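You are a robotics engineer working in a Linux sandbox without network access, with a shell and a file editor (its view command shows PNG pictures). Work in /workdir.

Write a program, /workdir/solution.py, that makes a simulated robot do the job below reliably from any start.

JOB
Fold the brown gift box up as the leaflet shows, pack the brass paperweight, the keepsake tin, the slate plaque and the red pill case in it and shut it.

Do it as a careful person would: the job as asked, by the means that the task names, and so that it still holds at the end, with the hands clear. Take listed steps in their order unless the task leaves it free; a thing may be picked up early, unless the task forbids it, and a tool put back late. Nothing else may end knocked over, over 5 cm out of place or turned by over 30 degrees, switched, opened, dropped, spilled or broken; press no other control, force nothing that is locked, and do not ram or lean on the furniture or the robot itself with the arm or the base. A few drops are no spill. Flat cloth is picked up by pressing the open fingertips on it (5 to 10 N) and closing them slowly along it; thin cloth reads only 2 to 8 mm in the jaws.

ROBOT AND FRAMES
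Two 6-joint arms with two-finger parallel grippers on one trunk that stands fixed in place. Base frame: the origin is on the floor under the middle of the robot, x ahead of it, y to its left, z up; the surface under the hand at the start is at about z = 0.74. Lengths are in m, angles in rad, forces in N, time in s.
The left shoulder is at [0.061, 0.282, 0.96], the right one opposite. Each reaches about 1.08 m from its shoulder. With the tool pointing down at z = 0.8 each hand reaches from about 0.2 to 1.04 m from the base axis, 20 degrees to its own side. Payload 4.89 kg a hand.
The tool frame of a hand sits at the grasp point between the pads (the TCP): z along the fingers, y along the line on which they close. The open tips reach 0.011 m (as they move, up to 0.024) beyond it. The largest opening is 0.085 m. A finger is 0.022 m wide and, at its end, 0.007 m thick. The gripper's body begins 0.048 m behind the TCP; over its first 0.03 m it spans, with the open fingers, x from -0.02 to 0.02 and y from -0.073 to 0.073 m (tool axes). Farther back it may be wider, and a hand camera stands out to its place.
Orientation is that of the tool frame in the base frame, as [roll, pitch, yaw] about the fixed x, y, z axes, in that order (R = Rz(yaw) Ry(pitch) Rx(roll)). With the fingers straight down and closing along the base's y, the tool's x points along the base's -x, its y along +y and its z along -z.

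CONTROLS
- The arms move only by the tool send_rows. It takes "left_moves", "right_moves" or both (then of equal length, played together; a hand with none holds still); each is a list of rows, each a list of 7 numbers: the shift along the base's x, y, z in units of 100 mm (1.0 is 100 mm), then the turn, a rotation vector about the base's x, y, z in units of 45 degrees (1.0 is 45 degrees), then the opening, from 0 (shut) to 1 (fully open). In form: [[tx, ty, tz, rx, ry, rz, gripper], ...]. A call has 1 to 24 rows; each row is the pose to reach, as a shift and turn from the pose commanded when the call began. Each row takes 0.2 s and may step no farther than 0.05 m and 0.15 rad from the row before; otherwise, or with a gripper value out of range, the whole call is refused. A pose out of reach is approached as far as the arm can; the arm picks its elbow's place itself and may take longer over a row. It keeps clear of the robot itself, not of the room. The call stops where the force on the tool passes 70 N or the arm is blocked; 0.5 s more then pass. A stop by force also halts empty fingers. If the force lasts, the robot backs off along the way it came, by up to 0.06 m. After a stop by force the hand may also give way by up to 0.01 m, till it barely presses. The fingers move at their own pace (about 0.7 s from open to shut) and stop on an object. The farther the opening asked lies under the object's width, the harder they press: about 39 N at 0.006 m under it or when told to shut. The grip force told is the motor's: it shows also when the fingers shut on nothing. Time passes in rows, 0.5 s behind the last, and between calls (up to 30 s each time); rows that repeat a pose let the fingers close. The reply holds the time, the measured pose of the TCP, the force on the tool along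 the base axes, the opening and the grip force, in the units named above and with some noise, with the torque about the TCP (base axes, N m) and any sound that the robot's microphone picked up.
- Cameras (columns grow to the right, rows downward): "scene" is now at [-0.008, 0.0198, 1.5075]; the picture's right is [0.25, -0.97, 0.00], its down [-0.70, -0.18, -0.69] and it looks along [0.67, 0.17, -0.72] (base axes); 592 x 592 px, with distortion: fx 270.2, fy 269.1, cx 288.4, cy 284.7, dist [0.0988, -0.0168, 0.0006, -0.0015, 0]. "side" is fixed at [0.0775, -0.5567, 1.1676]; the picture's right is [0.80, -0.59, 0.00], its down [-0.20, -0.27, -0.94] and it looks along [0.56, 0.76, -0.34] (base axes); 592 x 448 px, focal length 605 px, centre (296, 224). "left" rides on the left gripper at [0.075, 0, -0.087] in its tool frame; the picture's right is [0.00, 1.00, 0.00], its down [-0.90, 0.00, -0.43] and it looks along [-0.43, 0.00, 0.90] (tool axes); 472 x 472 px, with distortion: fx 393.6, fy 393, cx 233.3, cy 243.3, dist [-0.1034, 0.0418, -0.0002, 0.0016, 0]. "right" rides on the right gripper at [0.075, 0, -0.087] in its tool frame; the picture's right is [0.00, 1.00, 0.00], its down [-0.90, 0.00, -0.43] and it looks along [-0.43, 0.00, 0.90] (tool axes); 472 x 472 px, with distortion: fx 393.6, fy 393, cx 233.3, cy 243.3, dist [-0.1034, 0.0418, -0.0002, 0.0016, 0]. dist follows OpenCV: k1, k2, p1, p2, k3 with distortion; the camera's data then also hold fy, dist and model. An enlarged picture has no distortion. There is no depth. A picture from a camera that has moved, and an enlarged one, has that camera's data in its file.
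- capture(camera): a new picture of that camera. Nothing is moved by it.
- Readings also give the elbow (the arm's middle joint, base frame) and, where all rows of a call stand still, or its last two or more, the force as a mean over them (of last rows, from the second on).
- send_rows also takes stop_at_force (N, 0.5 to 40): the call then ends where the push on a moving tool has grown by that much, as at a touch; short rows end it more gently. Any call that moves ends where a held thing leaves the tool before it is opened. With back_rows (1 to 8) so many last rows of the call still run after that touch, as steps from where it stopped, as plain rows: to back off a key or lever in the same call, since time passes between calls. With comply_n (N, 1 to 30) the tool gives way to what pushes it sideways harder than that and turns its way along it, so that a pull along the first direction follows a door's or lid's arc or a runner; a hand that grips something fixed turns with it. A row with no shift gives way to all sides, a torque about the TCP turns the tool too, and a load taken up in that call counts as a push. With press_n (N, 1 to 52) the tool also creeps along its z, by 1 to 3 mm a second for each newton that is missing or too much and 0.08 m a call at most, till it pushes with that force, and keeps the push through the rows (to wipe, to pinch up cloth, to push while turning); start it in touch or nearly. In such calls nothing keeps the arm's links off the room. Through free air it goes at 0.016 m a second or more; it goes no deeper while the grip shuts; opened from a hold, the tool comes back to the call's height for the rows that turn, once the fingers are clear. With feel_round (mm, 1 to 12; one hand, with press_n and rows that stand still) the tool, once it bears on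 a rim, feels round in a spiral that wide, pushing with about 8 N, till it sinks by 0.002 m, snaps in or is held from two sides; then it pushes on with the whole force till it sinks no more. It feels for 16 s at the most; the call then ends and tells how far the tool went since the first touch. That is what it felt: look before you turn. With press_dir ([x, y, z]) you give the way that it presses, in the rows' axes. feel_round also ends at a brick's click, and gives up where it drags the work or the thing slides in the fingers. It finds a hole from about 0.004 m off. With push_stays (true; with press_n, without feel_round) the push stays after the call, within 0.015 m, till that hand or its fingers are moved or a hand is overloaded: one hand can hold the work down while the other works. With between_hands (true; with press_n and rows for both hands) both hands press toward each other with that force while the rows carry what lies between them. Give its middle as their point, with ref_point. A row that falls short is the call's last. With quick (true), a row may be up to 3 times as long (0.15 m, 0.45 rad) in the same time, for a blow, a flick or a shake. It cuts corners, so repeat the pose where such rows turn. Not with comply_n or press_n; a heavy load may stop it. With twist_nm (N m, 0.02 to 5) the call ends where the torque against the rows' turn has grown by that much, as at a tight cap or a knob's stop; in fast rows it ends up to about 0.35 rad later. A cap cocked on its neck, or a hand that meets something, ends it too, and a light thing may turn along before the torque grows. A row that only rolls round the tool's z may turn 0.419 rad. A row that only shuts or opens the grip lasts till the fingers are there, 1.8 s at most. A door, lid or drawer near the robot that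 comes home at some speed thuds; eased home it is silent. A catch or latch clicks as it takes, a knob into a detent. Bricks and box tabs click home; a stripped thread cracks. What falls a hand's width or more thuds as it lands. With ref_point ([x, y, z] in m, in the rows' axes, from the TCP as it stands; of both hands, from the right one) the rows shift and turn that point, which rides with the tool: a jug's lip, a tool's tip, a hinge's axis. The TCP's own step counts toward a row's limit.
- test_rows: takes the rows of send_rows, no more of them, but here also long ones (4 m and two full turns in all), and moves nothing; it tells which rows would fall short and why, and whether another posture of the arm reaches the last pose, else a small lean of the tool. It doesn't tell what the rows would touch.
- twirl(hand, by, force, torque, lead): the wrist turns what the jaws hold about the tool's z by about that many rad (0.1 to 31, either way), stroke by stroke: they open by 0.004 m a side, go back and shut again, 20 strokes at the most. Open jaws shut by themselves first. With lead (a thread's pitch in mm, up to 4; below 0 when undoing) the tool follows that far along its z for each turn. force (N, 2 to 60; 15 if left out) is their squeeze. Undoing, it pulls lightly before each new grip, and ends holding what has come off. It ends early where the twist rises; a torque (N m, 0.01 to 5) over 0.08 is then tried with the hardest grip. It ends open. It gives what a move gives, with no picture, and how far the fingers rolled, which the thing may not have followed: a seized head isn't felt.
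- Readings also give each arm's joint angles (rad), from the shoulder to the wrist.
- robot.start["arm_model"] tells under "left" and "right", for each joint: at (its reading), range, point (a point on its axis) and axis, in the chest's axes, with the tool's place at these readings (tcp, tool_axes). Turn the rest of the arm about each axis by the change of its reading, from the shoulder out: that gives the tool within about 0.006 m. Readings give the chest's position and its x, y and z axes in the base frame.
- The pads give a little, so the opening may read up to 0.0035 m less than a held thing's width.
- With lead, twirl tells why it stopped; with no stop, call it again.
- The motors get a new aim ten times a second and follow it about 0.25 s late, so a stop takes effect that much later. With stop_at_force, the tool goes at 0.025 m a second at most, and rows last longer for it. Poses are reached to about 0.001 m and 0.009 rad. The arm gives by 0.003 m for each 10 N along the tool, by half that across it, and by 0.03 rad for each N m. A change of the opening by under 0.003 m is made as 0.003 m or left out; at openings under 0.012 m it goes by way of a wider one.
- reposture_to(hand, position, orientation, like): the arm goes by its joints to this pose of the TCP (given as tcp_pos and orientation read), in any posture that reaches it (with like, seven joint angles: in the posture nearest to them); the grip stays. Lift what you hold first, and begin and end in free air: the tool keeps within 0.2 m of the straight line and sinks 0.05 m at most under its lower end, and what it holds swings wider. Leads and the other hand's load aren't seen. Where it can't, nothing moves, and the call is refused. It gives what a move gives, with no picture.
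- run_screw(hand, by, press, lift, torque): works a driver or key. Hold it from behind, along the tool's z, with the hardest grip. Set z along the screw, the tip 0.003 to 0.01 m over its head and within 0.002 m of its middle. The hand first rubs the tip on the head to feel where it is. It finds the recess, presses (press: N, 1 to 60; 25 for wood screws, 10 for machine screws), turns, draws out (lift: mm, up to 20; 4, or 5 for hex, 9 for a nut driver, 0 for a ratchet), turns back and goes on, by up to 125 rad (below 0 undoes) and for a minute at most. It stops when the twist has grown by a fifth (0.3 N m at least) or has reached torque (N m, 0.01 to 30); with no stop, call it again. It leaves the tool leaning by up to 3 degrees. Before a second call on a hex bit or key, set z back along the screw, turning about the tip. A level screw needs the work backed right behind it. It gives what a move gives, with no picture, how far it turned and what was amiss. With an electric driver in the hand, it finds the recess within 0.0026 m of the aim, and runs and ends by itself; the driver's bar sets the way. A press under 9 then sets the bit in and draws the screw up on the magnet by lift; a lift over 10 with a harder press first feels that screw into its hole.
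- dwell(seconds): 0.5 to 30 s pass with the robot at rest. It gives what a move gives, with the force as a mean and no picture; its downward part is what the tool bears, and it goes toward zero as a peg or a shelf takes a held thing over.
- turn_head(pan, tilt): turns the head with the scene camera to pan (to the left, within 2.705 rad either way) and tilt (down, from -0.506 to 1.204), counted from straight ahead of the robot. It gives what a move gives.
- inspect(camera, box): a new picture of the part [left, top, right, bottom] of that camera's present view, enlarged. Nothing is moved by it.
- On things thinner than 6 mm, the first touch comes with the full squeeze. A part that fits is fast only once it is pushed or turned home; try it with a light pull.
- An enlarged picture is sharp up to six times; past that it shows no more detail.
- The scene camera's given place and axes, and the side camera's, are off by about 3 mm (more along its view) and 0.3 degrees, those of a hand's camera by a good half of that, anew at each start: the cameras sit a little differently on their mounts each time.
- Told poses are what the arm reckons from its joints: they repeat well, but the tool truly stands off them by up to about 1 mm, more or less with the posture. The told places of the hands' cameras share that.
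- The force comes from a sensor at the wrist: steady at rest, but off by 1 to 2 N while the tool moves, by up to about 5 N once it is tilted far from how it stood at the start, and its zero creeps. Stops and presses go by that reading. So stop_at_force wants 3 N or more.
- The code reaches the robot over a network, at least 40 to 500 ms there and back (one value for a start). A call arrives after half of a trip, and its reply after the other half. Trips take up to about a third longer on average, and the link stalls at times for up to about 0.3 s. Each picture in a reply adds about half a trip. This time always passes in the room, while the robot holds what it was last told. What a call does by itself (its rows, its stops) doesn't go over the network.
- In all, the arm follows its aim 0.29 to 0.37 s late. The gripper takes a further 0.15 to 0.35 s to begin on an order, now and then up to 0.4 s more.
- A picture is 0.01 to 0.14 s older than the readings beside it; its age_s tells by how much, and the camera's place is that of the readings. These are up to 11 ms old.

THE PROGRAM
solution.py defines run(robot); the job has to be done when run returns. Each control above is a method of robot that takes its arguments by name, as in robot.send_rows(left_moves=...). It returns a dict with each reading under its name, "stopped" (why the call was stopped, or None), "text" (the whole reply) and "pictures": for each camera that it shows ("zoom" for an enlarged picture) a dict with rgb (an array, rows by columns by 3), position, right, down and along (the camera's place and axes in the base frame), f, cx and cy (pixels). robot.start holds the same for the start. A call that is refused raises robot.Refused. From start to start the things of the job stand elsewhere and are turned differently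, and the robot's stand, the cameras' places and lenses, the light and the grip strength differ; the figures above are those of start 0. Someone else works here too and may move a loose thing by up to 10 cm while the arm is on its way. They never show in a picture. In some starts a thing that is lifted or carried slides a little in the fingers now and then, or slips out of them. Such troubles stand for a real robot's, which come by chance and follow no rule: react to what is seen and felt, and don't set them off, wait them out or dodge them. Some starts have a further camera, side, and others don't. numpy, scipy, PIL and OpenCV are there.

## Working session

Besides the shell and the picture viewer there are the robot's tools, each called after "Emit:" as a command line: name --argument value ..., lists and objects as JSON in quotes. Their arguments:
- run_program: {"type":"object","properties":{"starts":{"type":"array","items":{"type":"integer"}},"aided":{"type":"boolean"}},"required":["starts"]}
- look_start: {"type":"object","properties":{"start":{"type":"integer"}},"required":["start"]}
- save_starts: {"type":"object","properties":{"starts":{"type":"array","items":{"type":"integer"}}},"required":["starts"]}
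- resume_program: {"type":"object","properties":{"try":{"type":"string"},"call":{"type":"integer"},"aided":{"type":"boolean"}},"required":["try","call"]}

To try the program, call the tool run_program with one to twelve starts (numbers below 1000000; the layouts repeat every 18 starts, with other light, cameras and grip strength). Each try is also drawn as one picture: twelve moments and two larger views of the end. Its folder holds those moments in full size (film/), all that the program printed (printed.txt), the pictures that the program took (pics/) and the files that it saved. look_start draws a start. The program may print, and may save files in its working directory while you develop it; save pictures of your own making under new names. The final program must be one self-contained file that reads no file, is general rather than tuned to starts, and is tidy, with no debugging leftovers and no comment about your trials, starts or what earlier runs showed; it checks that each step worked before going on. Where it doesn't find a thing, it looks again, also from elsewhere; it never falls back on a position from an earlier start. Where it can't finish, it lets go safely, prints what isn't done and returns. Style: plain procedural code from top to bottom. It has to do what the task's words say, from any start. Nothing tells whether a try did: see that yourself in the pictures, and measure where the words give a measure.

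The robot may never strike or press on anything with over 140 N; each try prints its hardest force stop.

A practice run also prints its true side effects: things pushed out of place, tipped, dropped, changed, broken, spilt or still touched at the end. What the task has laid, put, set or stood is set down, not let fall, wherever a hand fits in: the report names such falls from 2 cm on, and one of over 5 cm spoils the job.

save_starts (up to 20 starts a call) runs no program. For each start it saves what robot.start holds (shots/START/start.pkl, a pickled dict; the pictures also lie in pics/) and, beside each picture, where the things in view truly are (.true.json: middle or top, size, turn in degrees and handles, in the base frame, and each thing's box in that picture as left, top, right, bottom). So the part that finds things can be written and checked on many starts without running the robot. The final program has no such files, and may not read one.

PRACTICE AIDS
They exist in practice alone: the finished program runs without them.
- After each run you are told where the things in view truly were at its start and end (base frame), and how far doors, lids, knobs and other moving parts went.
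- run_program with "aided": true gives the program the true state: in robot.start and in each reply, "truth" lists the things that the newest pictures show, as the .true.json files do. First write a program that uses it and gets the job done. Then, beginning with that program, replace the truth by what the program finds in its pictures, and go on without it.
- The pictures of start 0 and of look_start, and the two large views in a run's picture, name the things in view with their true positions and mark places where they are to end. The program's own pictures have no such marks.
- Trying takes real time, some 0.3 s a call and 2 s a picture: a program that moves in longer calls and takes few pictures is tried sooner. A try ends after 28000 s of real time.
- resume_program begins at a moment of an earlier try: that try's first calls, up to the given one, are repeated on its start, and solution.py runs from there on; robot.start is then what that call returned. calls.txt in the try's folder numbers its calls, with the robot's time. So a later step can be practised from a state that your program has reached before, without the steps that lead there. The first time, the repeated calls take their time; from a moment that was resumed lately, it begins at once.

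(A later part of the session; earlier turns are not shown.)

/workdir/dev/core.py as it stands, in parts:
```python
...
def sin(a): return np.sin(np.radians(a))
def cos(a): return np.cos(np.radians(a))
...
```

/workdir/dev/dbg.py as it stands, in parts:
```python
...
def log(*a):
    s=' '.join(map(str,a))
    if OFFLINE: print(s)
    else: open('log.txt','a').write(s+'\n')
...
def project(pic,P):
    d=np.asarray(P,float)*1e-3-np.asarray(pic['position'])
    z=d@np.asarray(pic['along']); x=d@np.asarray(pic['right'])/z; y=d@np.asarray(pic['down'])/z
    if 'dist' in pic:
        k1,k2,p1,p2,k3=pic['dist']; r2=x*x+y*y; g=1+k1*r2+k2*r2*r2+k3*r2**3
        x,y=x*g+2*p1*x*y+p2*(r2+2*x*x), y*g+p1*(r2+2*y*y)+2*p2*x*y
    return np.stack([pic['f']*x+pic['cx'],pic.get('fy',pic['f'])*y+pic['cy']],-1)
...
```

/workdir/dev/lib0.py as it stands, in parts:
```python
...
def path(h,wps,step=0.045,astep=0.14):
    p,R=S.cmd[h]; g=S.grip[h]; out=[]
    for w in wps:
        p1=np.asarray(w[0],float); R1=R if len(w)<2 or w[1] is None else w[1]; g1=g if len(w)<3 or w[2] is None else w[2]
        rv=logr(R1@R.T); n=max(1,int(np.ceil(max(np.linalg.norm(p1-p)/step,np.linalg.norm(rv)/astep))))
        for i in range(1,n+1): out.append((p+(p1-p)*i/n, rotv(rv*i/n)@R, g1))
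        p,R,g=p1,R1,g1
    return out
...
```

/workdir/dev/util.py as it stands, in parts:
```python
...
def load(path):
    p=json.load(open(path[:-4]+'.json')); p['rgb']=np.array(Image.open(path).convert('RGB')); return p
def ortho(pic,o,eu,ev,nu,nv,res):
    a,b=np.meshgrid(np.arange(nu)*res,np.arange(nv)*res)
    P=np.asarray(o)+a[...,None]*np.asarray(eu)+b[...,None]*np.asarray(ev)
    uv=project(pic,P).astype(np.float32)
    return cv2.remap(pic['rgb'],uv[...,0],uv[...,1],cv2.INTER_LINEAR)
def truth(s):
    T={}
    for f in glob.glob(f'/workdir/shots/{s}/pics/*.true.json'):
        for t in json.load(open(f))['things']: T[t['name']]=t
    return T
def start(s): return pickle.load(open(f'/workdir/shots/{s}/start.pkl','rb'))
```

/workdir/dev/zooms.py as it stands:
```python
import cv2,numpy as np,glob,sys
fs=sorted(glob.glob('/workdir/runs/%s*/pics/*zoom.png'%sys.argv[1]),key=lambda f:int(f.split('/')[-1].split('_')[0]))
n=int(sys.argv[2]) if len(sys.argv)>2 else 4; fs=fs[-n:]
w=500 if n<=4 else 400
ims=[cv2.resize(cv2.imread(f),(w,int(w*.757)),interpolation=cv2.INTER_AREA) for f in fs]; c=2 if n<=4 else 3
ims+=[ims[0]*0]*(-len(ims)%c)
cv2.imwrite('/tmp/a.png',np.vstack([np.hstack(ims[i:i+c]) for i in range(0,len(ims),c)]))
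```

Emit:
resume_program --try "033_start2" --call 117 --aided true

```text
start 2: the program ran to its end; ended at 556 s after 122 calls; force stops 0; side effects: none; picture: runs/034_start2/film.png
truly, at the start (base frame, m): brown gift box middle [0.534, 0.083, 0.741], turned -95.0 degrees; brass paperweight middle [0.603, -0.203, 0.748], turned 76.0 degrees; brown gift box inside top [0.536, 0.082, 0.743], turned -95.0 degrees; keepsake tin middle [0.497, -0.188, 0.749], turned -98.0 degrees; slate plaque middle [0.695, -0.197, 0.748], turned -159.0 degrees; red pill case middle [0.77, -0.308, 0.748], turned -66.0 degrees; brown gift box left back ear middle [0.644, 0.186, 0.741], turned to 0.0 degrees (shut 90.0, open 0.0); brown gift box left lid wing middle [0.744, 0.167, 0.741], turned to 0.0 degrees (shut 90.0, open 0.0); brown gift box back wall middle [0.636, 0.074, 0.741], turned to -0.0 degrees (shut 90.0, open 0.0); brown gift box lid middle [0.732, 0.066, 0.741], turned to 0.0 degrees (shut 90.0, open 0.0); blue column middle [0.598, -0.51, 0.767], turned -90.0 degrees; brown gift box left side middle [0.543, 0.194, 0.741], turned to -0.0 degrees (shut 90.0, open 0.0); brown gift box lid flap middle [0.825, 0.059, 0.741], turned to 0.0 degrees (shut 90.0, open 0.0); gold star middle [0.488, -0.53, 0.77], turned -90.0 degrees; brown gift box right lid wing middle [0.727, -0.035, 0.741], turned to 0.0 degrees (shut 90.0, open 0.0); brown gift box right back ear middle [0.626, -0.037, 0.741], turned to 0.0 degrees (shut 90.0, open 0.0)
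truly, at the end (base frame, m): brown gift box middle [0.463, 0.056, 0.741], turned -89.0 degrees; slate plaque middle [0.466, 0.108, 0.751], turned -178.0 degrees; red pill case middle [0.468, 0.004, 0.751], turned -1.0 degrees; brown gift box wall top middle [0.39, 0.055, 0.793], turned to 88.2 degrees (shut 90.0, open 0.0); brown gift box lid middle [0.468, 0.056, 0.789], turned to 92.2 degrees (shut 90.0, open 0.0); brown gift box inner wall middle [0.393, 0.055, 0.768], turned to 91.0 degrees (shut 90.0, open 0.0); brown gift box lid flap middle [0.402, 0.055, 0.766], turned to 102.2 degrees (shut 90.0, open 0.0); brown gift box front wall middle [0.386, 0.055, 0.767], turned to 89.4 degrees (shut 90.0, open 0.0); brown gift box right front ear middle [0.39, -0.002, 0.767], turned to 89.6 degrees (shut 90.0, open 0.0); brown gift box right lid wing middle [0.466, -0.027, 0.77], turned to 88.0 degrees (shut 90.0, open 0.0); brown gift box right side middle [0.464, -0.031, 0.767], turned to 89.9 degrees (shut 90.0, open 0.0); brown gift box left side middle [0.462, 0.142, 0.767], turned to 89.5 degrees (shut 90.0, open 0.0); brown gift box left front ear middle [0.389, 0.112, 0.767], turned to 89.6 degrees (shut 90.0, open 0.0); brown gift box left lid wing middle [0.465, 0.138, 0.77], turned to 87.9 degrees (shut 90.0, open 0.0); brown gift box back wall middle [0.54, 0.056, 0.767], turned to 90.4 degrees (shut 90.0, open 0.0); brown gift box right back ear middle [0.537, -0.002, 0.767], turned to 89.9 degrees (shut 90.0, open 0.0)
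truly, parts that move: brown gift box left back ear turns from 90 (shut) to 0 (open) degrees: 0 at the start, 0 to 90 on the way, 90 at the end; brown gift box left lid wing turns from 90 (shut) to 0 (open) degrees: 0 at the start, 0 to 94.3 on the way, 87.9 at the end; brown gift box back wall turns from 90 (shut) to 0 (open) degrees: -0 at the start, -0 to 90.4 on the way, 90.4 at the end; brown gift box lid turns from 90 (shut) to 0 (open) degrees: 0 at the start, -1.2 to 92.2 on the way, 92.2 at the end; brown gift box left side turns from 90 (shut) to 0 (open) degrees: -0 at the start, -0 to 89.5 on the way, 89.5 at the end; brown gift box lid flap turns from 90 (shut) to 0 (open) degrees: 0 at the start, 0 to 172 on the way, 102.2 at the end; brown gift box right lid wing turns from 90 (shut) to 0 (open) degrees: 0 at the start, 0 to 96.1 on the way, 88 at the end; brown gift box right back ear turns from 90 (shut) to 0 (open) degrees: 0 at the start, 0 to 90 on the way, 89.9 at the end
```

```bash
cd /workdir; cut -c1-200 runs/034_start2/log.txt; python3 dev/zooms.py 034 6
```

```text
#125 first|I=91 B=14 RS=90 LS=89 rb=85 lb=84 FL=44|470,61 y-90 t14|L-3,-4,25 R1,10,4 
#126 rest|FL=17|470,61 y-90 t14|L-2,-4,25 R0,0,0 
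#129 over|FL=172|470,61 y-90 t14|L-2,-4,25 R-1,-0,4 
#131 flap|B=14 FL=103|470,61 y-90 t14|L-3,-4,25 R0,-0,-0 
#138 first|B=16 rw=40|471,62 y-90 t16|L-3,-3,27 R12,-1,4 
#139 rest|rw=15|471,62 y-90 t16|L-3,-4,28 R-0,0,0 
#142 over|rw=96|471,62 y-90 t16|L-3,-4,28 R4,0,-1 
#143 wing|B=16 FL=103 rw=52|471,62 y-90 t16|L-3,-4,28 R-0,-0,-0 
#150 first|lw=41|471,61 y-90 t17|L-13,-0,6 R4,-1,22 
#151 rest|lw=16|471,61 y-90 t17|L0,0,-0 R5,-2,23 
#154 over|lw=94|471,61 y-90 t17|L-3,-1,1 R4,-1,23 
#155 wing|B=17 FL=103 rw=52 lw=51|471,61 y-90 t17|L0,0,0 R4,-2,23 
#157 free|rw=52 lw=51|467,61 y-90 t0|L-0,0,0 R0,0,0 
#159 down|B=18|467,61 y-90 t0|L-1,-1,5 R-1,0,0 
#161 rest|rw=52 lw=51|467,61 y-90 t0|L0,0,0 R-0,0,0 
brass paperweight gap 41.300000000000004
  !! 166 stopped in row 2 (right hand): the held thing left the tool; the commanded pose is now the measured one 
keepsake tin gap 48.800000000000004
#174 down||467,61 y-90 t0|L1,1,0 R-0,0,0 
#176 packed||467,61 y-90 t0|L1,0,0 R0,0,-0 
slate plaque gap 49.9
#184 down||467,61 y-90 t0|L0,0,0 R-0,0,-0 
#186 packed||467,61 y-90 t0|L0,0,0 R0,-0,-0 
red pill case gap 65.9
#194 down||467,61 y-90 t0|L0,1,0 R-0,0,-0 
#196 packed||467,61 y-90 t0|L0,0,0 R0,-0,-1 
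brass paperweight gap 41.300000000000004
#204 down||467,61 y-90 t0|L0,0,0 R-1,1,-0 
#206 packed||467,61 y-90 t0|L0,0,0 R0,0,-0 
#215 ready|rw=52 lw=51|467,61 y-90 t0|L-0,0,0 R-0,-0,-0 
#217 squeeze|B=25 FL=103 rw=94 lw=92|468,61 y-90 t0|L-5,-0,-1 R4,-1,-2 
#220 up|L=16 FL=103 rw=93 lw=94|462,61 y-90 t0|L-3,0,-1 R2,0,-1 
#221 lid|L=32 FL=103 rw=93 lw=94|462,61 y-90 t0|L-3,0,-1 R2,-0,-1 
#222 lid|L=46 FL=103 rw=92 lw=94|462,61 y-90 t0|L-3,-0,0 R2,-0,-1 
#224 lid|L=61 FL=103 rw=92 lw=94|462,61 y-90 t0|L-3,-1,-0 R2,1,-1 
#225 above|L=63 FL=103 rw=88 lw=87|463,56 y-89 t0|L-0,-1,-1 R-1,-0,2 
#226 on|L=70 FL=102 rw=88 lw=88|463,56 y-89 t0|L-0,-1,-1 R-0,-0,2 
#227 let go|L=70 FL=102 rw=88 lw=88|463,56 y-89 t0|L-0,-1,-1 R1,0,1 
#228 press|B=90 L=92 FL=102 rw=88|463,56 y-89 t0|L-0,-1,-1 R-1,-2,3 
#231 off|L=92 FL=102 rw=88|463,56 y-89 t0|L0,-1,-1 R-0,0,-1 
#233 end|L=92 FL=102 rw=88|463,56 y-89 t0|L-0,-1,-1 R0,0,-1 
[92.2]
#235 end|L=92 FL=102 rw=88|463,56 y-89 t0|L0,-1,-1 R-0,0,-1 
[92.2]
#237 end|L=92 FL=102 rw=88|463,56 y-89 t0|L0,-1,-1 R-0,0,-1 
[92.2]
#239 end|L=92 FL=102 rw=88|463,56 y-89 t0|L-0,-1,-1 R-0,0,-1 
[92.2]
```

View /tmp/a.png

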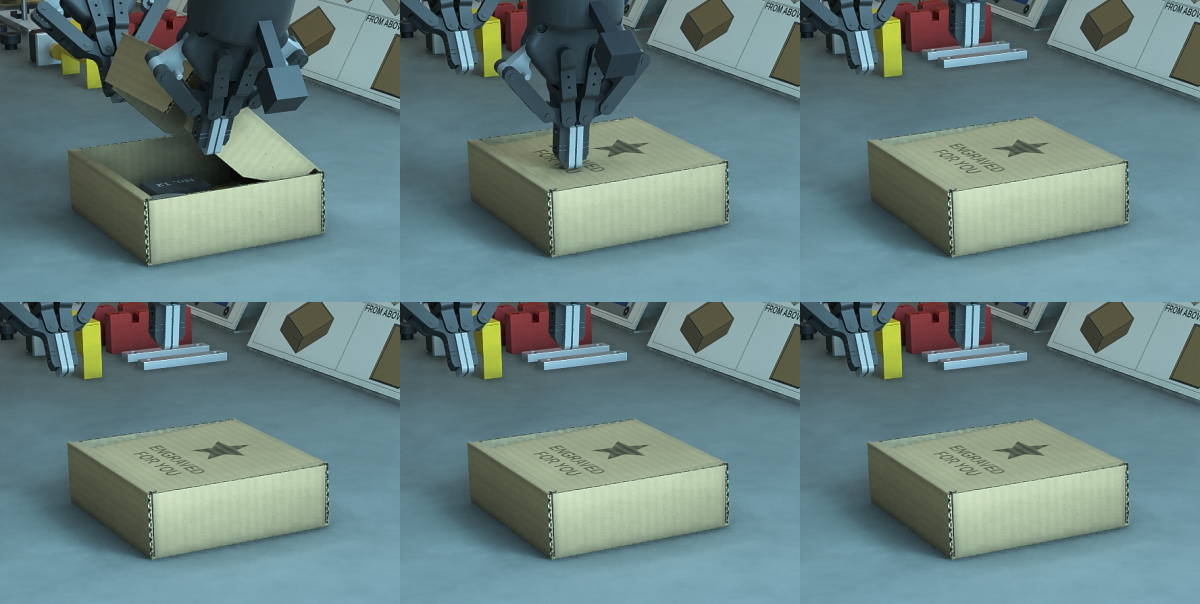

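```bash
cd /workdir
cp dev/ops.py dev/ops_034.py
```

```text
(no output)
```

```bash
cd /workdir && cat > dev/lay.py <<'E'
import sys; sys.path.insert(0,'/workdir/dev'); import util,numpy as np,cv2
ims=[]
for s in map(int,sys.argv[1:]):
    p=util.start(s)['pictures']['scene']; res=.003
    im=util.ortho(p,(1.1,.8,.74),(0,-1,0),(-1,0,0),470,330,res)[...,::-1].copy()
    px=lambda x,y:(int((.8-y)/res),int((1.1-x)/res))
    for x in (.3,.5,.7,.9):
        for y in (-.4,-.2,0,.2,.4,.6): cv2.drawMarker(im,px(x,y),(0,0,255) if (x,y)!=(.5,0) else (0,255,255),0,5)
    cv2.circle(im,px(.545,.06),int(.265/res),(0,255,0),1); cv2.putText(im,str(s),(5,20),0,.7,(0,255,255),2); ims.append(im)
cv2.imwrite('/tmp/a.png',np.vstack([np.hstack(ims[i:i+3]) for i in range(0,len(ims),3)]))
E
python3 dev/lay.py 0 1 2 3 4 5 6 7 8; cp /tmp/a.png /tmp/b.png; python3 dev/lay.py 9 10 11 12 13 14 15 16 17
```

```text
(no output)
```

View /tmp/b.png

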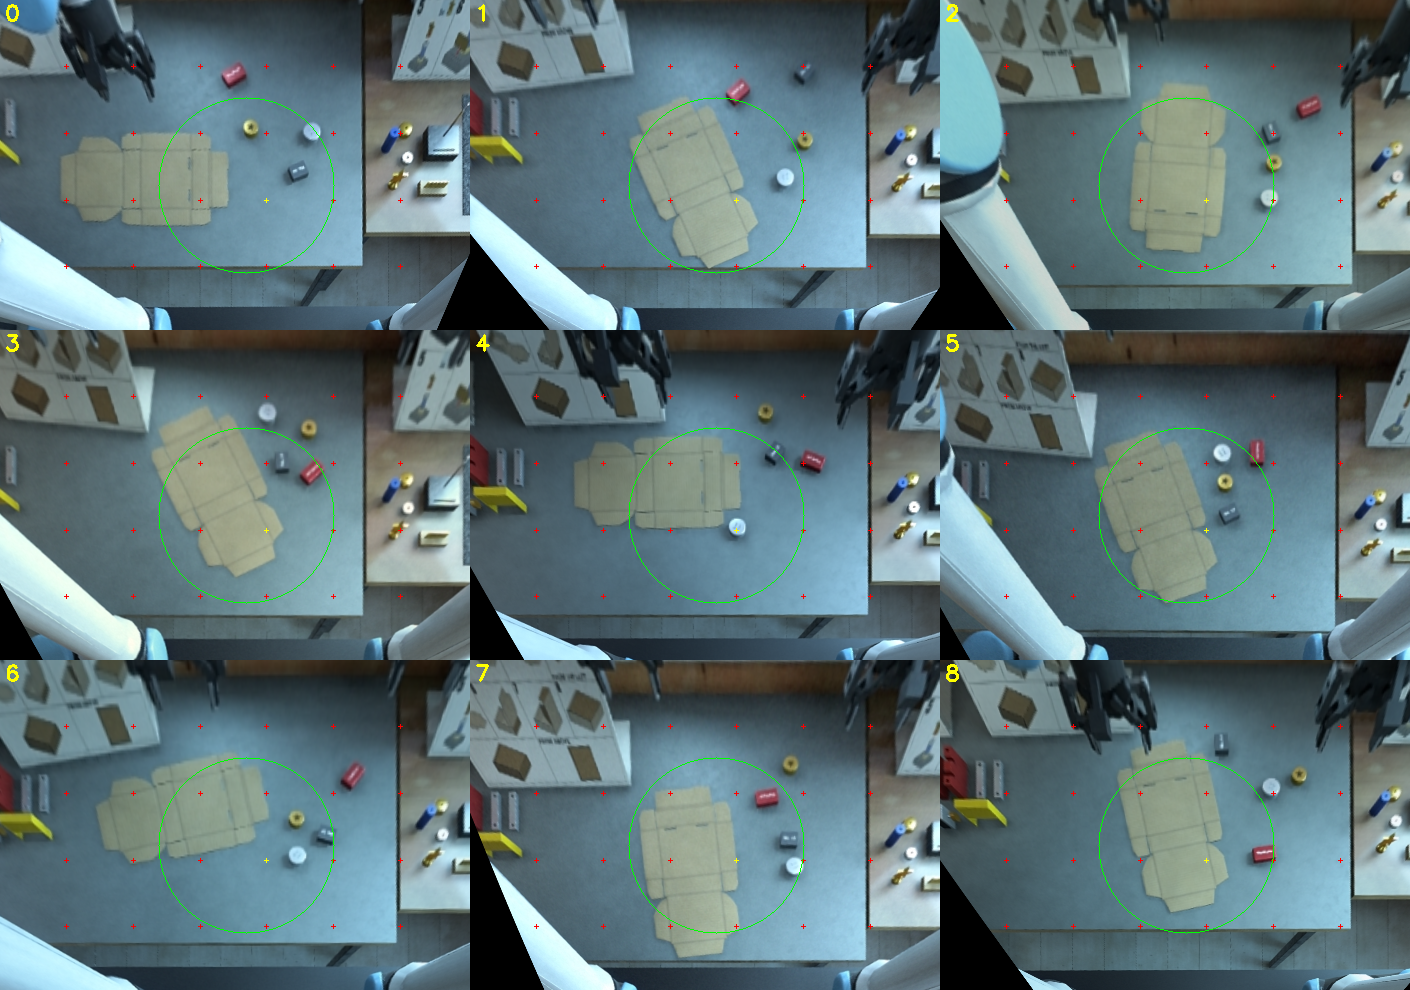

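View /tmp/a.png

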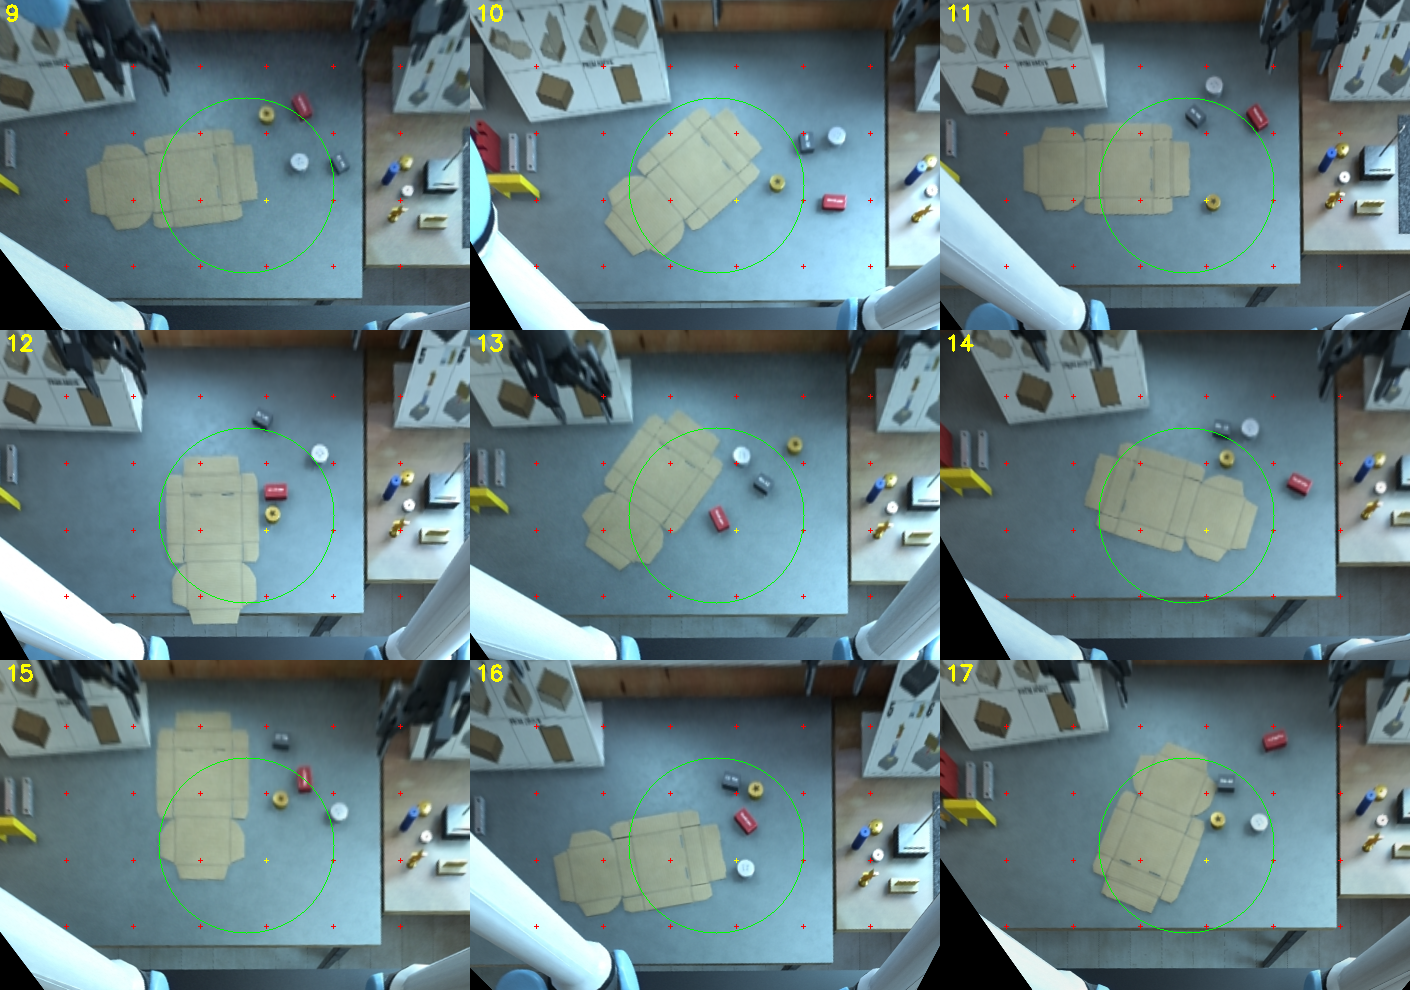

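```bash
cd /workdir
for r in 021 022 025; do echo == $r; sed -n '/^def main/,$p' runs/${r}_start2/solution.py | grep -v ^RESUME; done; cut -c1-160 runs/021_start2/log.txt | head -60; cut -c1-160 runs/022_start2/log.txt;  cut -c1-160 runs/025_start2/log.txt
```

```text
== 021
def main():
    fold_side(1); fold_side(-1); peek()
    fold_ear(-1,1); fold_ear(-1,-1)
    take_hold(-1,-30,45,ear_pose(1,1,0)) if False else take_hold(-1,-40,30,ear_pose(1,1,0)); show('held')
    fold_ear(1,1); fold_ear(1,-1); peek(at=(0,-60,30))
    curl_front(1); peek(at=(0,-60,30))
    lift_front(1); peek(at=(0,-60,30))
    roll_front(1); peek(at=(0,-60,30))

== 022
def main():
    roll_front(1); peek(at=(0,-60,30))

== 025
def main():
    V=dict(only='F T I RS LS')
    p,R,g=S.cmd['right']
    move({'right':[(p,R,0)]*3}); show('shut',**V); log(gap('right'),S.reply['right_finger_force'])
    wait(2); show('wait',**V)
    for i in range(5):
        if force('left')[2]>46: break
        move({'left':[shifted(S.cmd['left'],[0,0,-3])]},step=3); show('press',**V)
    move({'left':[shifted(S.cmd['left'],[0,0,40])]}); show('off',**V)
    move({'right':[(p,R,30)]*3}); show('open',**V); peek(at=(0,-70,30),half=60)

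#9 first|RS=37|534,85 y-95 t0|L-6,-5,28 R14,-1,5 
#10 rest|RS=13|534,85 y-95 t0|L-6,-5,28 R0,0,0 
#13 over|RS=146 rf=-28 rb=-28|535,85 y-95 t0|L-6,-4,28 R5,-1,8 
#14 side|RS=86 rf=-12 rb=-12|535,85 y-95 t0|L-6,-5,29 R0,0,-0 
#21 first|RS=86 LS=38 rf=-12 rb=-12|534,83 y-95 t0|L-12,-1,4 R8,-1,25 
#22 rest|RS=86 LS=14 rf=-12 rb=-12|534,83 y-95 t0|L0,0,0 R8,-1,26 
#25 over|RS=86 LS=147 rf=-12 lf=-28 rb=-12 lb=-28|534,83 y-95 t0|L-5,-2,8 R7,-1,25 
#26 side|RS=86 LS=86 rf=-12 lf=-13 rb=-12 lb=-13|534,83 y-95 t0|L-0,-0,-0 R7,-1,26 
#32 over|RS=86 LS=82 rf=-12 lf=-13 rb=-12 lb=144|534,83 y-95 t0|L0,1,0 R4,-1,26 
#33 ear|RS=86 LS=81 rf=-12 rb=-12 lb=85|534,84 y-95 t0|L1,-1,0 R4,-1,25 
#36 over|RS=86 LS=80 rf=-12 lf=144 rb=-12 lb=85|534,84 y-94 t0|L-0,0,0 R3,-1,25 
#37 ear|RS=86 LS=80 rf=-12 lf=85 rb=-12 lb=85|534,84 y-94 t0|L-1,0,-1 R3,-0,25 
#41 held|RS=86 LS=80 lf=85 rb=-12 lb=85|533,84 y-94 t0|L0,-2,27 R-0,-0,-2 
#44 over|RS=81 LS=80 rf=-12 lf=85 rb=146 lb=85|534,84 y-94 t0|L0,-2,27 R-0,0,0 
#45 ear|RS=81 LS=80 lf=85 rb=86 lb=85|534,84 y-94 t0|L0,-2,27 R-0,-0,-1 
#48 over|RS=79 LS=80 rf=145 lf=85 rb=86 lb=85|534,84 y-94 t0|L0,-2,27 R-0,-0,0 
#49 ear|RS=79 LS=80 rf=85 lf=85 rb=86 lb=85|534,84 y-94 t0|L-0,-2,27 R-0,0,-1 
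#54 first|T=14 I=27|538,84 y-94 t0|L-2,5,24 R6,-19,11 
#55 rest|I=8|538,84 y-94 t0|L-2,4,25 R-0,-0,0 
#56 up|F=9 T=14 I=64|539,84 y-94 t0|L-1,6,24 R-0,-3,1 
#58 over|F=3 T=10 I=133 RS=79 LS=80 rf=85 lf=85 rb=86 lb=84|539,84 y-94 t0|L-1,6,25 R0,-3,2 
#59 curl|I=74|539,83 y-94 t0|L-1,6,25 R0,0,-0 
#63 grip|I=74 RS=79 LS=80 rf=85 lf=85|538,83 y-94 t0|L-1,3,26 R-0,5,0 
#64 lifted|F=75 I=35 RS=79 LS=80 rf=86 lf=86|537,83 y-94 t0|L0,-0,27 R-1,-1,-8 
#67 rest|F=35 I=69 RS=79 LS=80 rf=85 lf=85|536,84 y-94 t0|L-0,-1,27 R-0,-1,-0 
#70 at|F=35 I=69 RS=79 LS=80 rf=85 lf=85|536,83 y-94 t0|L-1,-1,27 R0,1,0 
#71 up|F=46 I=69 RS=79 LS=80 rf=85 lf=85|536,83 y-94 t0|L-1,-1,26 R1,-1,0 
#72 up|F=73 I=69 RS=79 LS=80 rf=85 lf=86|536,83 y-94 t0|L-1,-0,27 R1,-3,-3 
#73 up|F=90 I=69 RS=79 LS=80 rf=90 lf=90|536,83 y-94 t0|L-0,1,27 R-0,-6,-4 
#74 up|F=88 T=-6 I=76 RS=79 LS=80 rf=89 lf=89|536,83 y-94 t0|L-1,0,26 R2,-6,-0 
#75 roll -35|F=85 T=-5 I=88 RS=79 LS=80 rf=88 lf=88|536,83 y-94 t0|L-1,0,26 R0,-6,4 
#76 roll -40|F=84 T=-2 I=97 RS=79 LS=80 rf=88 lf=88|536,83 y-94 t0|L-1,0,26 R1,-5,8 
#77 roll -49|F=84 I=101 RS=80 LS=80 rf=89 lf=88|536,83 y-94 t0|L-1,-0,26 R3,5,15 
#78 roll -58|F=84 T=3 I=103 RS=82 LS=81 rf=88 lf=88|536,83 y-94 t0|L-1,-1,27 R0,15,14 
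#79 roll -66|F=84 T=4 I=106 RS=83 LS=83 rf=88 lf=88|533,84 y-95 t0|L-1,-6,29 R-2,17,12 
#80 pinch|F=84 T=4 I=109 RS=84 LS=84 rf=88 lf=88|532,83 y-95 t0|L-0,-8,29 R-2,21,9 
#81 down|F=86 T=4 I=120 RS=86 LS=86 rf=89 lf=89|531,83 y-95 t0|L1,-10,30 R-3,20,4 
  !! 82 stopped in row 4 (left hand): the force on the tool passed its limit at 104 N (the readings are from after the stop); th 
#82 abort|F=46 T=3 I=89 RS=86 LS=86 rf=85 lf=85 rb=85 lb=84|532,84 y-94 t0|L0,-1,2 R1,-0,1 
#70 at|F=35 I=69 RS=79 LS=80 rf=85 lf=85|536,83 y-94 t0|L-0,-1,27 R1,0,0 
#71 up|F=47 I=69 RS=79 LS=80 rf=85 lf=85|536,83 y-94 t0|L-1,-1,27 R1,-1,-0 
#72 up|F=73 I=69 RS=79 LS=80 rf=86 lf=86|536,83 y-94 t0|L-1,-1,27 R1,-3,-2 
#73 up|F=90 I=69 RS=79 LS=80 rf=90 lf=90|537,83 y-94 t0|L-0,2,27 R1,-6,-4 
  !! 74 stopped in row 1 (right hand): the held thing left the tool; the commanded pose is now the measured one 
#74 up|F=90 I=74 RS=79 LS=80 rf=90 lf=90|537,83 y-93 t0|L-2,-2,6 R1,-2,0 
#75 roll -43|F=84 T=3 I=91 RS=79 LS=80 rf=88 lf=88|544,83 y-93 t0|L-1,-1,2 R0,-1,1 
#76 roll -46|F=90 T=6 I=108 RS=82 LS=81 rf=90 lf=90|544,83 y-93 t0|L-1,-1,2 R1,-0,6 
#77 roll -52|F=90 T=11 I=110 RS=82 LS=82 rf=90 lf=90|544,83 y-93 t0|L-1,-2,2 R4,7,20 
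#78 roll -59|F=90 T=17 I=113 RS=83 LS=83 rf=90 lf=90|544,83 y-93 t0|L-1,-2,2 R6,12,32 
#79 roll -66|F=89 T=32 I=114 RS=85 LS=85 rf=90 lf=90|542,83 y-94 t0|L0,-2,2 R4,15,35 
#80 pinch|F=90 T=48 I=116 RS=87 LS=87 rf=90 lf=90|540,82 y-94 t0|L1,-3,3 R0,11,22 
16.0
#83 down|F=90 T=59 I=120 RS=88 LS=88 rf=90 lf=90|538,82 y-95 t0|L-0,-2,2 R2,-1,22 
#84 open|F=90 T=46 I=117 RS=88 LS=88 rf=90 lf=90|537,82 y-95 t0|L-0,-3,2 R-0,2,0 
#92 shut|F=90 T=71 I=109 RS=88 LS=88|534,87 y-91 t0|L-3,0,26 R1,-3,0 
10.5 20.1
#93 wait|F=90 T=72 I=109 RS=88 LS=88|534,87 y-91 t0|L-3,0,25 R1,-3,0 
#94 press|F=90 T=74 I=107 RS=88 LS=88|534,87 y-91 t0|L-3,-2,34 R1,-2,-0 
#95 press|F=90 T=81 I=99 RS=89 LS=89|534,87 y-91 t0|L-3,-1,38 R1,-2,-0 heard: click, click 
#96 press|F=90 T=86 I=95 RS=89 LS=89|534,87 y-91 t0|L-2,-2,46 R1,-1,0 
#97 press|F=90 T=91 I=90 RS=89 LS=89|534,87 y-92 t0|L-2,-1,52 R1,-2,0 
#98 off|F=90 T=92 I=89 RS=89 LS=89|537,83 y-94 t0|L-0,-1,0 R0,0,0 
#99 open|F=89 T=90 I=89 RS=89 LS=89|536,83 y-94 t0|L-0,-1,-0 R0,-0,0 
```

```bash
cd /workdir && python3 - <<'E'
import sys; sys.path.insert(0,'dev'); import util,numpy as np,cv2,json
np.set_printoptions(precision=2,suppress=True)
for s in range(18):
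    st=util.start(s); T=util.truth(s); b=T['brown gift box']; c=np.array(b['centre']); a=np.radians(b['yaw']); U=np.array([np.cos(a),np.sin(a),0]); V=np.array([-U[1],U[0],0])
    out=[]
    for cam in('scene','left'):
        p=st['pictures'][cam]
        def col(P):
            uv=np.round(util.project(p,P)).astype(int); n=p['rgb'].shape[0]; ok=(uv>=0).all(1)&(uv<n).all(1)
            return np.median(p['rgb'][uv[ok,1],uv[ok,0]],0) if ok.sum()>5 else np.zeros(3)
        g=np.array([(u,v) for u in np.linspace(-.08,.08,9) for v in np.linspace(-.15,.28,15)]); card=col(c+g[:,:1]*U+g[:,1:]*V)
        g=np.array([(u,v) for u in(-.16,-.15,.15,.16) for v in np.linspace(-.15,.28,15)]); tab=col(c+g[:,:1]*U+g[:,1:]*V)
        out+=[cam,card.astype(int),tab.astype(int),np.log((card[0]+1)/(card[2]+1)).round(2),np.log((tab[0]+1)/(tab[2]+1)).round(2)]
    print(s,*out,st['pictures']['scene']['position'],int(st['pictures']['scene']['f']),int(st['pictures']['left']['f']))
print(json.load(open('runs/003_start0/pics/004_zoom.json')), cv2.imread('runs/003_start0/pics/004_zoom.png').shape, cv2.imread('runs/003_start0/pics/024_zoom.png').shape)
print([k for k in st if k!='pictures'])
E
```

```text
0 scene [135 146 128] [ 88 117 133] 0.05 -0.4 left [159 171 150] [103 137 154] 0.06 -0.4 [-0.01  0.02  1.51] 270 393
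1 scene [152 167 151] [101 139 158] 0.01 -0.44 left [147 160 139] [ 90 121 134] 0.06 -0.39 [-0.    0.    1.51] 293 393
2 scene [148 160 135] [100 132 140] 0.09 -0.33 left [178 191 163] [119 158 168] 0.09 -0.35 [-0.   -0.    1.51] 266 393
3 scene [157 162 137] [101 130 139] 0.14 -0.32 left [149 160 145] [ 92 124 143] 0.03 -0.43 [-0.01 -0.    1.5 ] 256 393
4 scene [125 140 123] [ 81 110 126] 0.02 -0.44 left [110 117 102] [ 77 101 116] 0.07 -0.4 [-0.01 -0.    1.5 ] 261 393
5 scene [133 145 128] [ 82 112 125] 0.04 -0.42 left [147 156 134] [ 97 130 145] 0.09 -0.4 [-0.02  0.    1.49] 270 393
6 scene [134 153 136] [ 91 128 144] -0.01 -0.45 left [129 154 141] [ 87 130 152] -0.09 -0.55 [-0.01  0.    1.5 ] 213 393
7 scene [156 169 149] [105 142 158] 0.05 -0.4 left [144 156 137] [ 91 119 133] 0.05 -0.38 [-0.01 -0.01  1.5 ] 275 393
8 scene [143 159 139] [ 93 128 141] 0.03 -0.42 left [113 125 108] [ 65  91 100] 0.04 -0.43 [-0.   -0.    1.52] 282 393
9 scene [136 150 134] [ 94 129 143] 0.01 -0.42 left [146 160 142] [100 137 154] 0.03 -0.43 [-0.   -0.01  1.52] 218 393
10 scene [169 187 171] [116 161 183] -0.01 -0.45 left [156 169 145] [109 148 160] 0.07 -0.38 [-0.01 -0.    1.5 ] 273 393
11 scene [138 148 132] [ 91 120 136] 0.04 -0.4 left [140 148 128] [ 93 121 136] 0.09 -0.38 [-0.02  0.01  1.49] 294 393
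12 scene [165 182 164] [105 141 158] 0.01 -0.4 left [131 144 130] [ 80 111 126] 0.01 -0.45 [-0.01 -0.    1.5 ] 237 393
13 scene [146 164 145] [ 96 134 151] 0.01 -0.45 left [130 144 130] [ 89 125 144] 0.0 -0.48 [-0.01  0.    1.5 ] 245 393
14 scene [147 158 140] [100 135 150] 0.05 -0.4 left [130 139 123] [ 89 120 132] 0.05 -0.39 [-0.01 -0.01  1.5 ] 264 393
15 scene [157 171 147] [101 135 144] 0.07 -0.36 left [146 163 142] [ 95 130 143] 0.03 -0.41 [-0.01 -0.    1.51] 226 393
16 scene [143 159 140] [ 94 131 147] 0.02 -0.44 left [145 155 134] [ 96 126 140] 0.08 -0.37 [-0.01  0.01  1.51] 273 393
17 scene [152 162 140] [101 133 144] 0.08 -0.35 left [157 168 144] [100 133 141] 0.09 -0.34 [-0.   -0.    1.51] 288 393
{'position': [0.5578, 0.2006, 1.0896], 'right': [-0.0001, 1.0, 0.0002], 'down': [1.0, 0.0001, 0.0047], 'along': [0.0047, 0.0002, -1.0], 'f': 891.1, 'cx': 433.5, 'cy': 433.1, 'age_s': 0.046} (472, 472, 3) (592, 592, 3)
['stopped', 'text', 'clock', 'left_tcp_pos', 'left_orientation', 'left_ft_force', 'left_torque', 'left_opening', 'left_finger_force', 'left_joint angles', 'left_elbow', 'right_tcp_pos', 'right_orientation', 'right_ft_force', 'right_torque', 'right_opening', 'right_finger_force', 'right_joint angles', 'right_elbow', 'chest position', 'chest axes', 'head pan, tilt', 'arm_model']
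```

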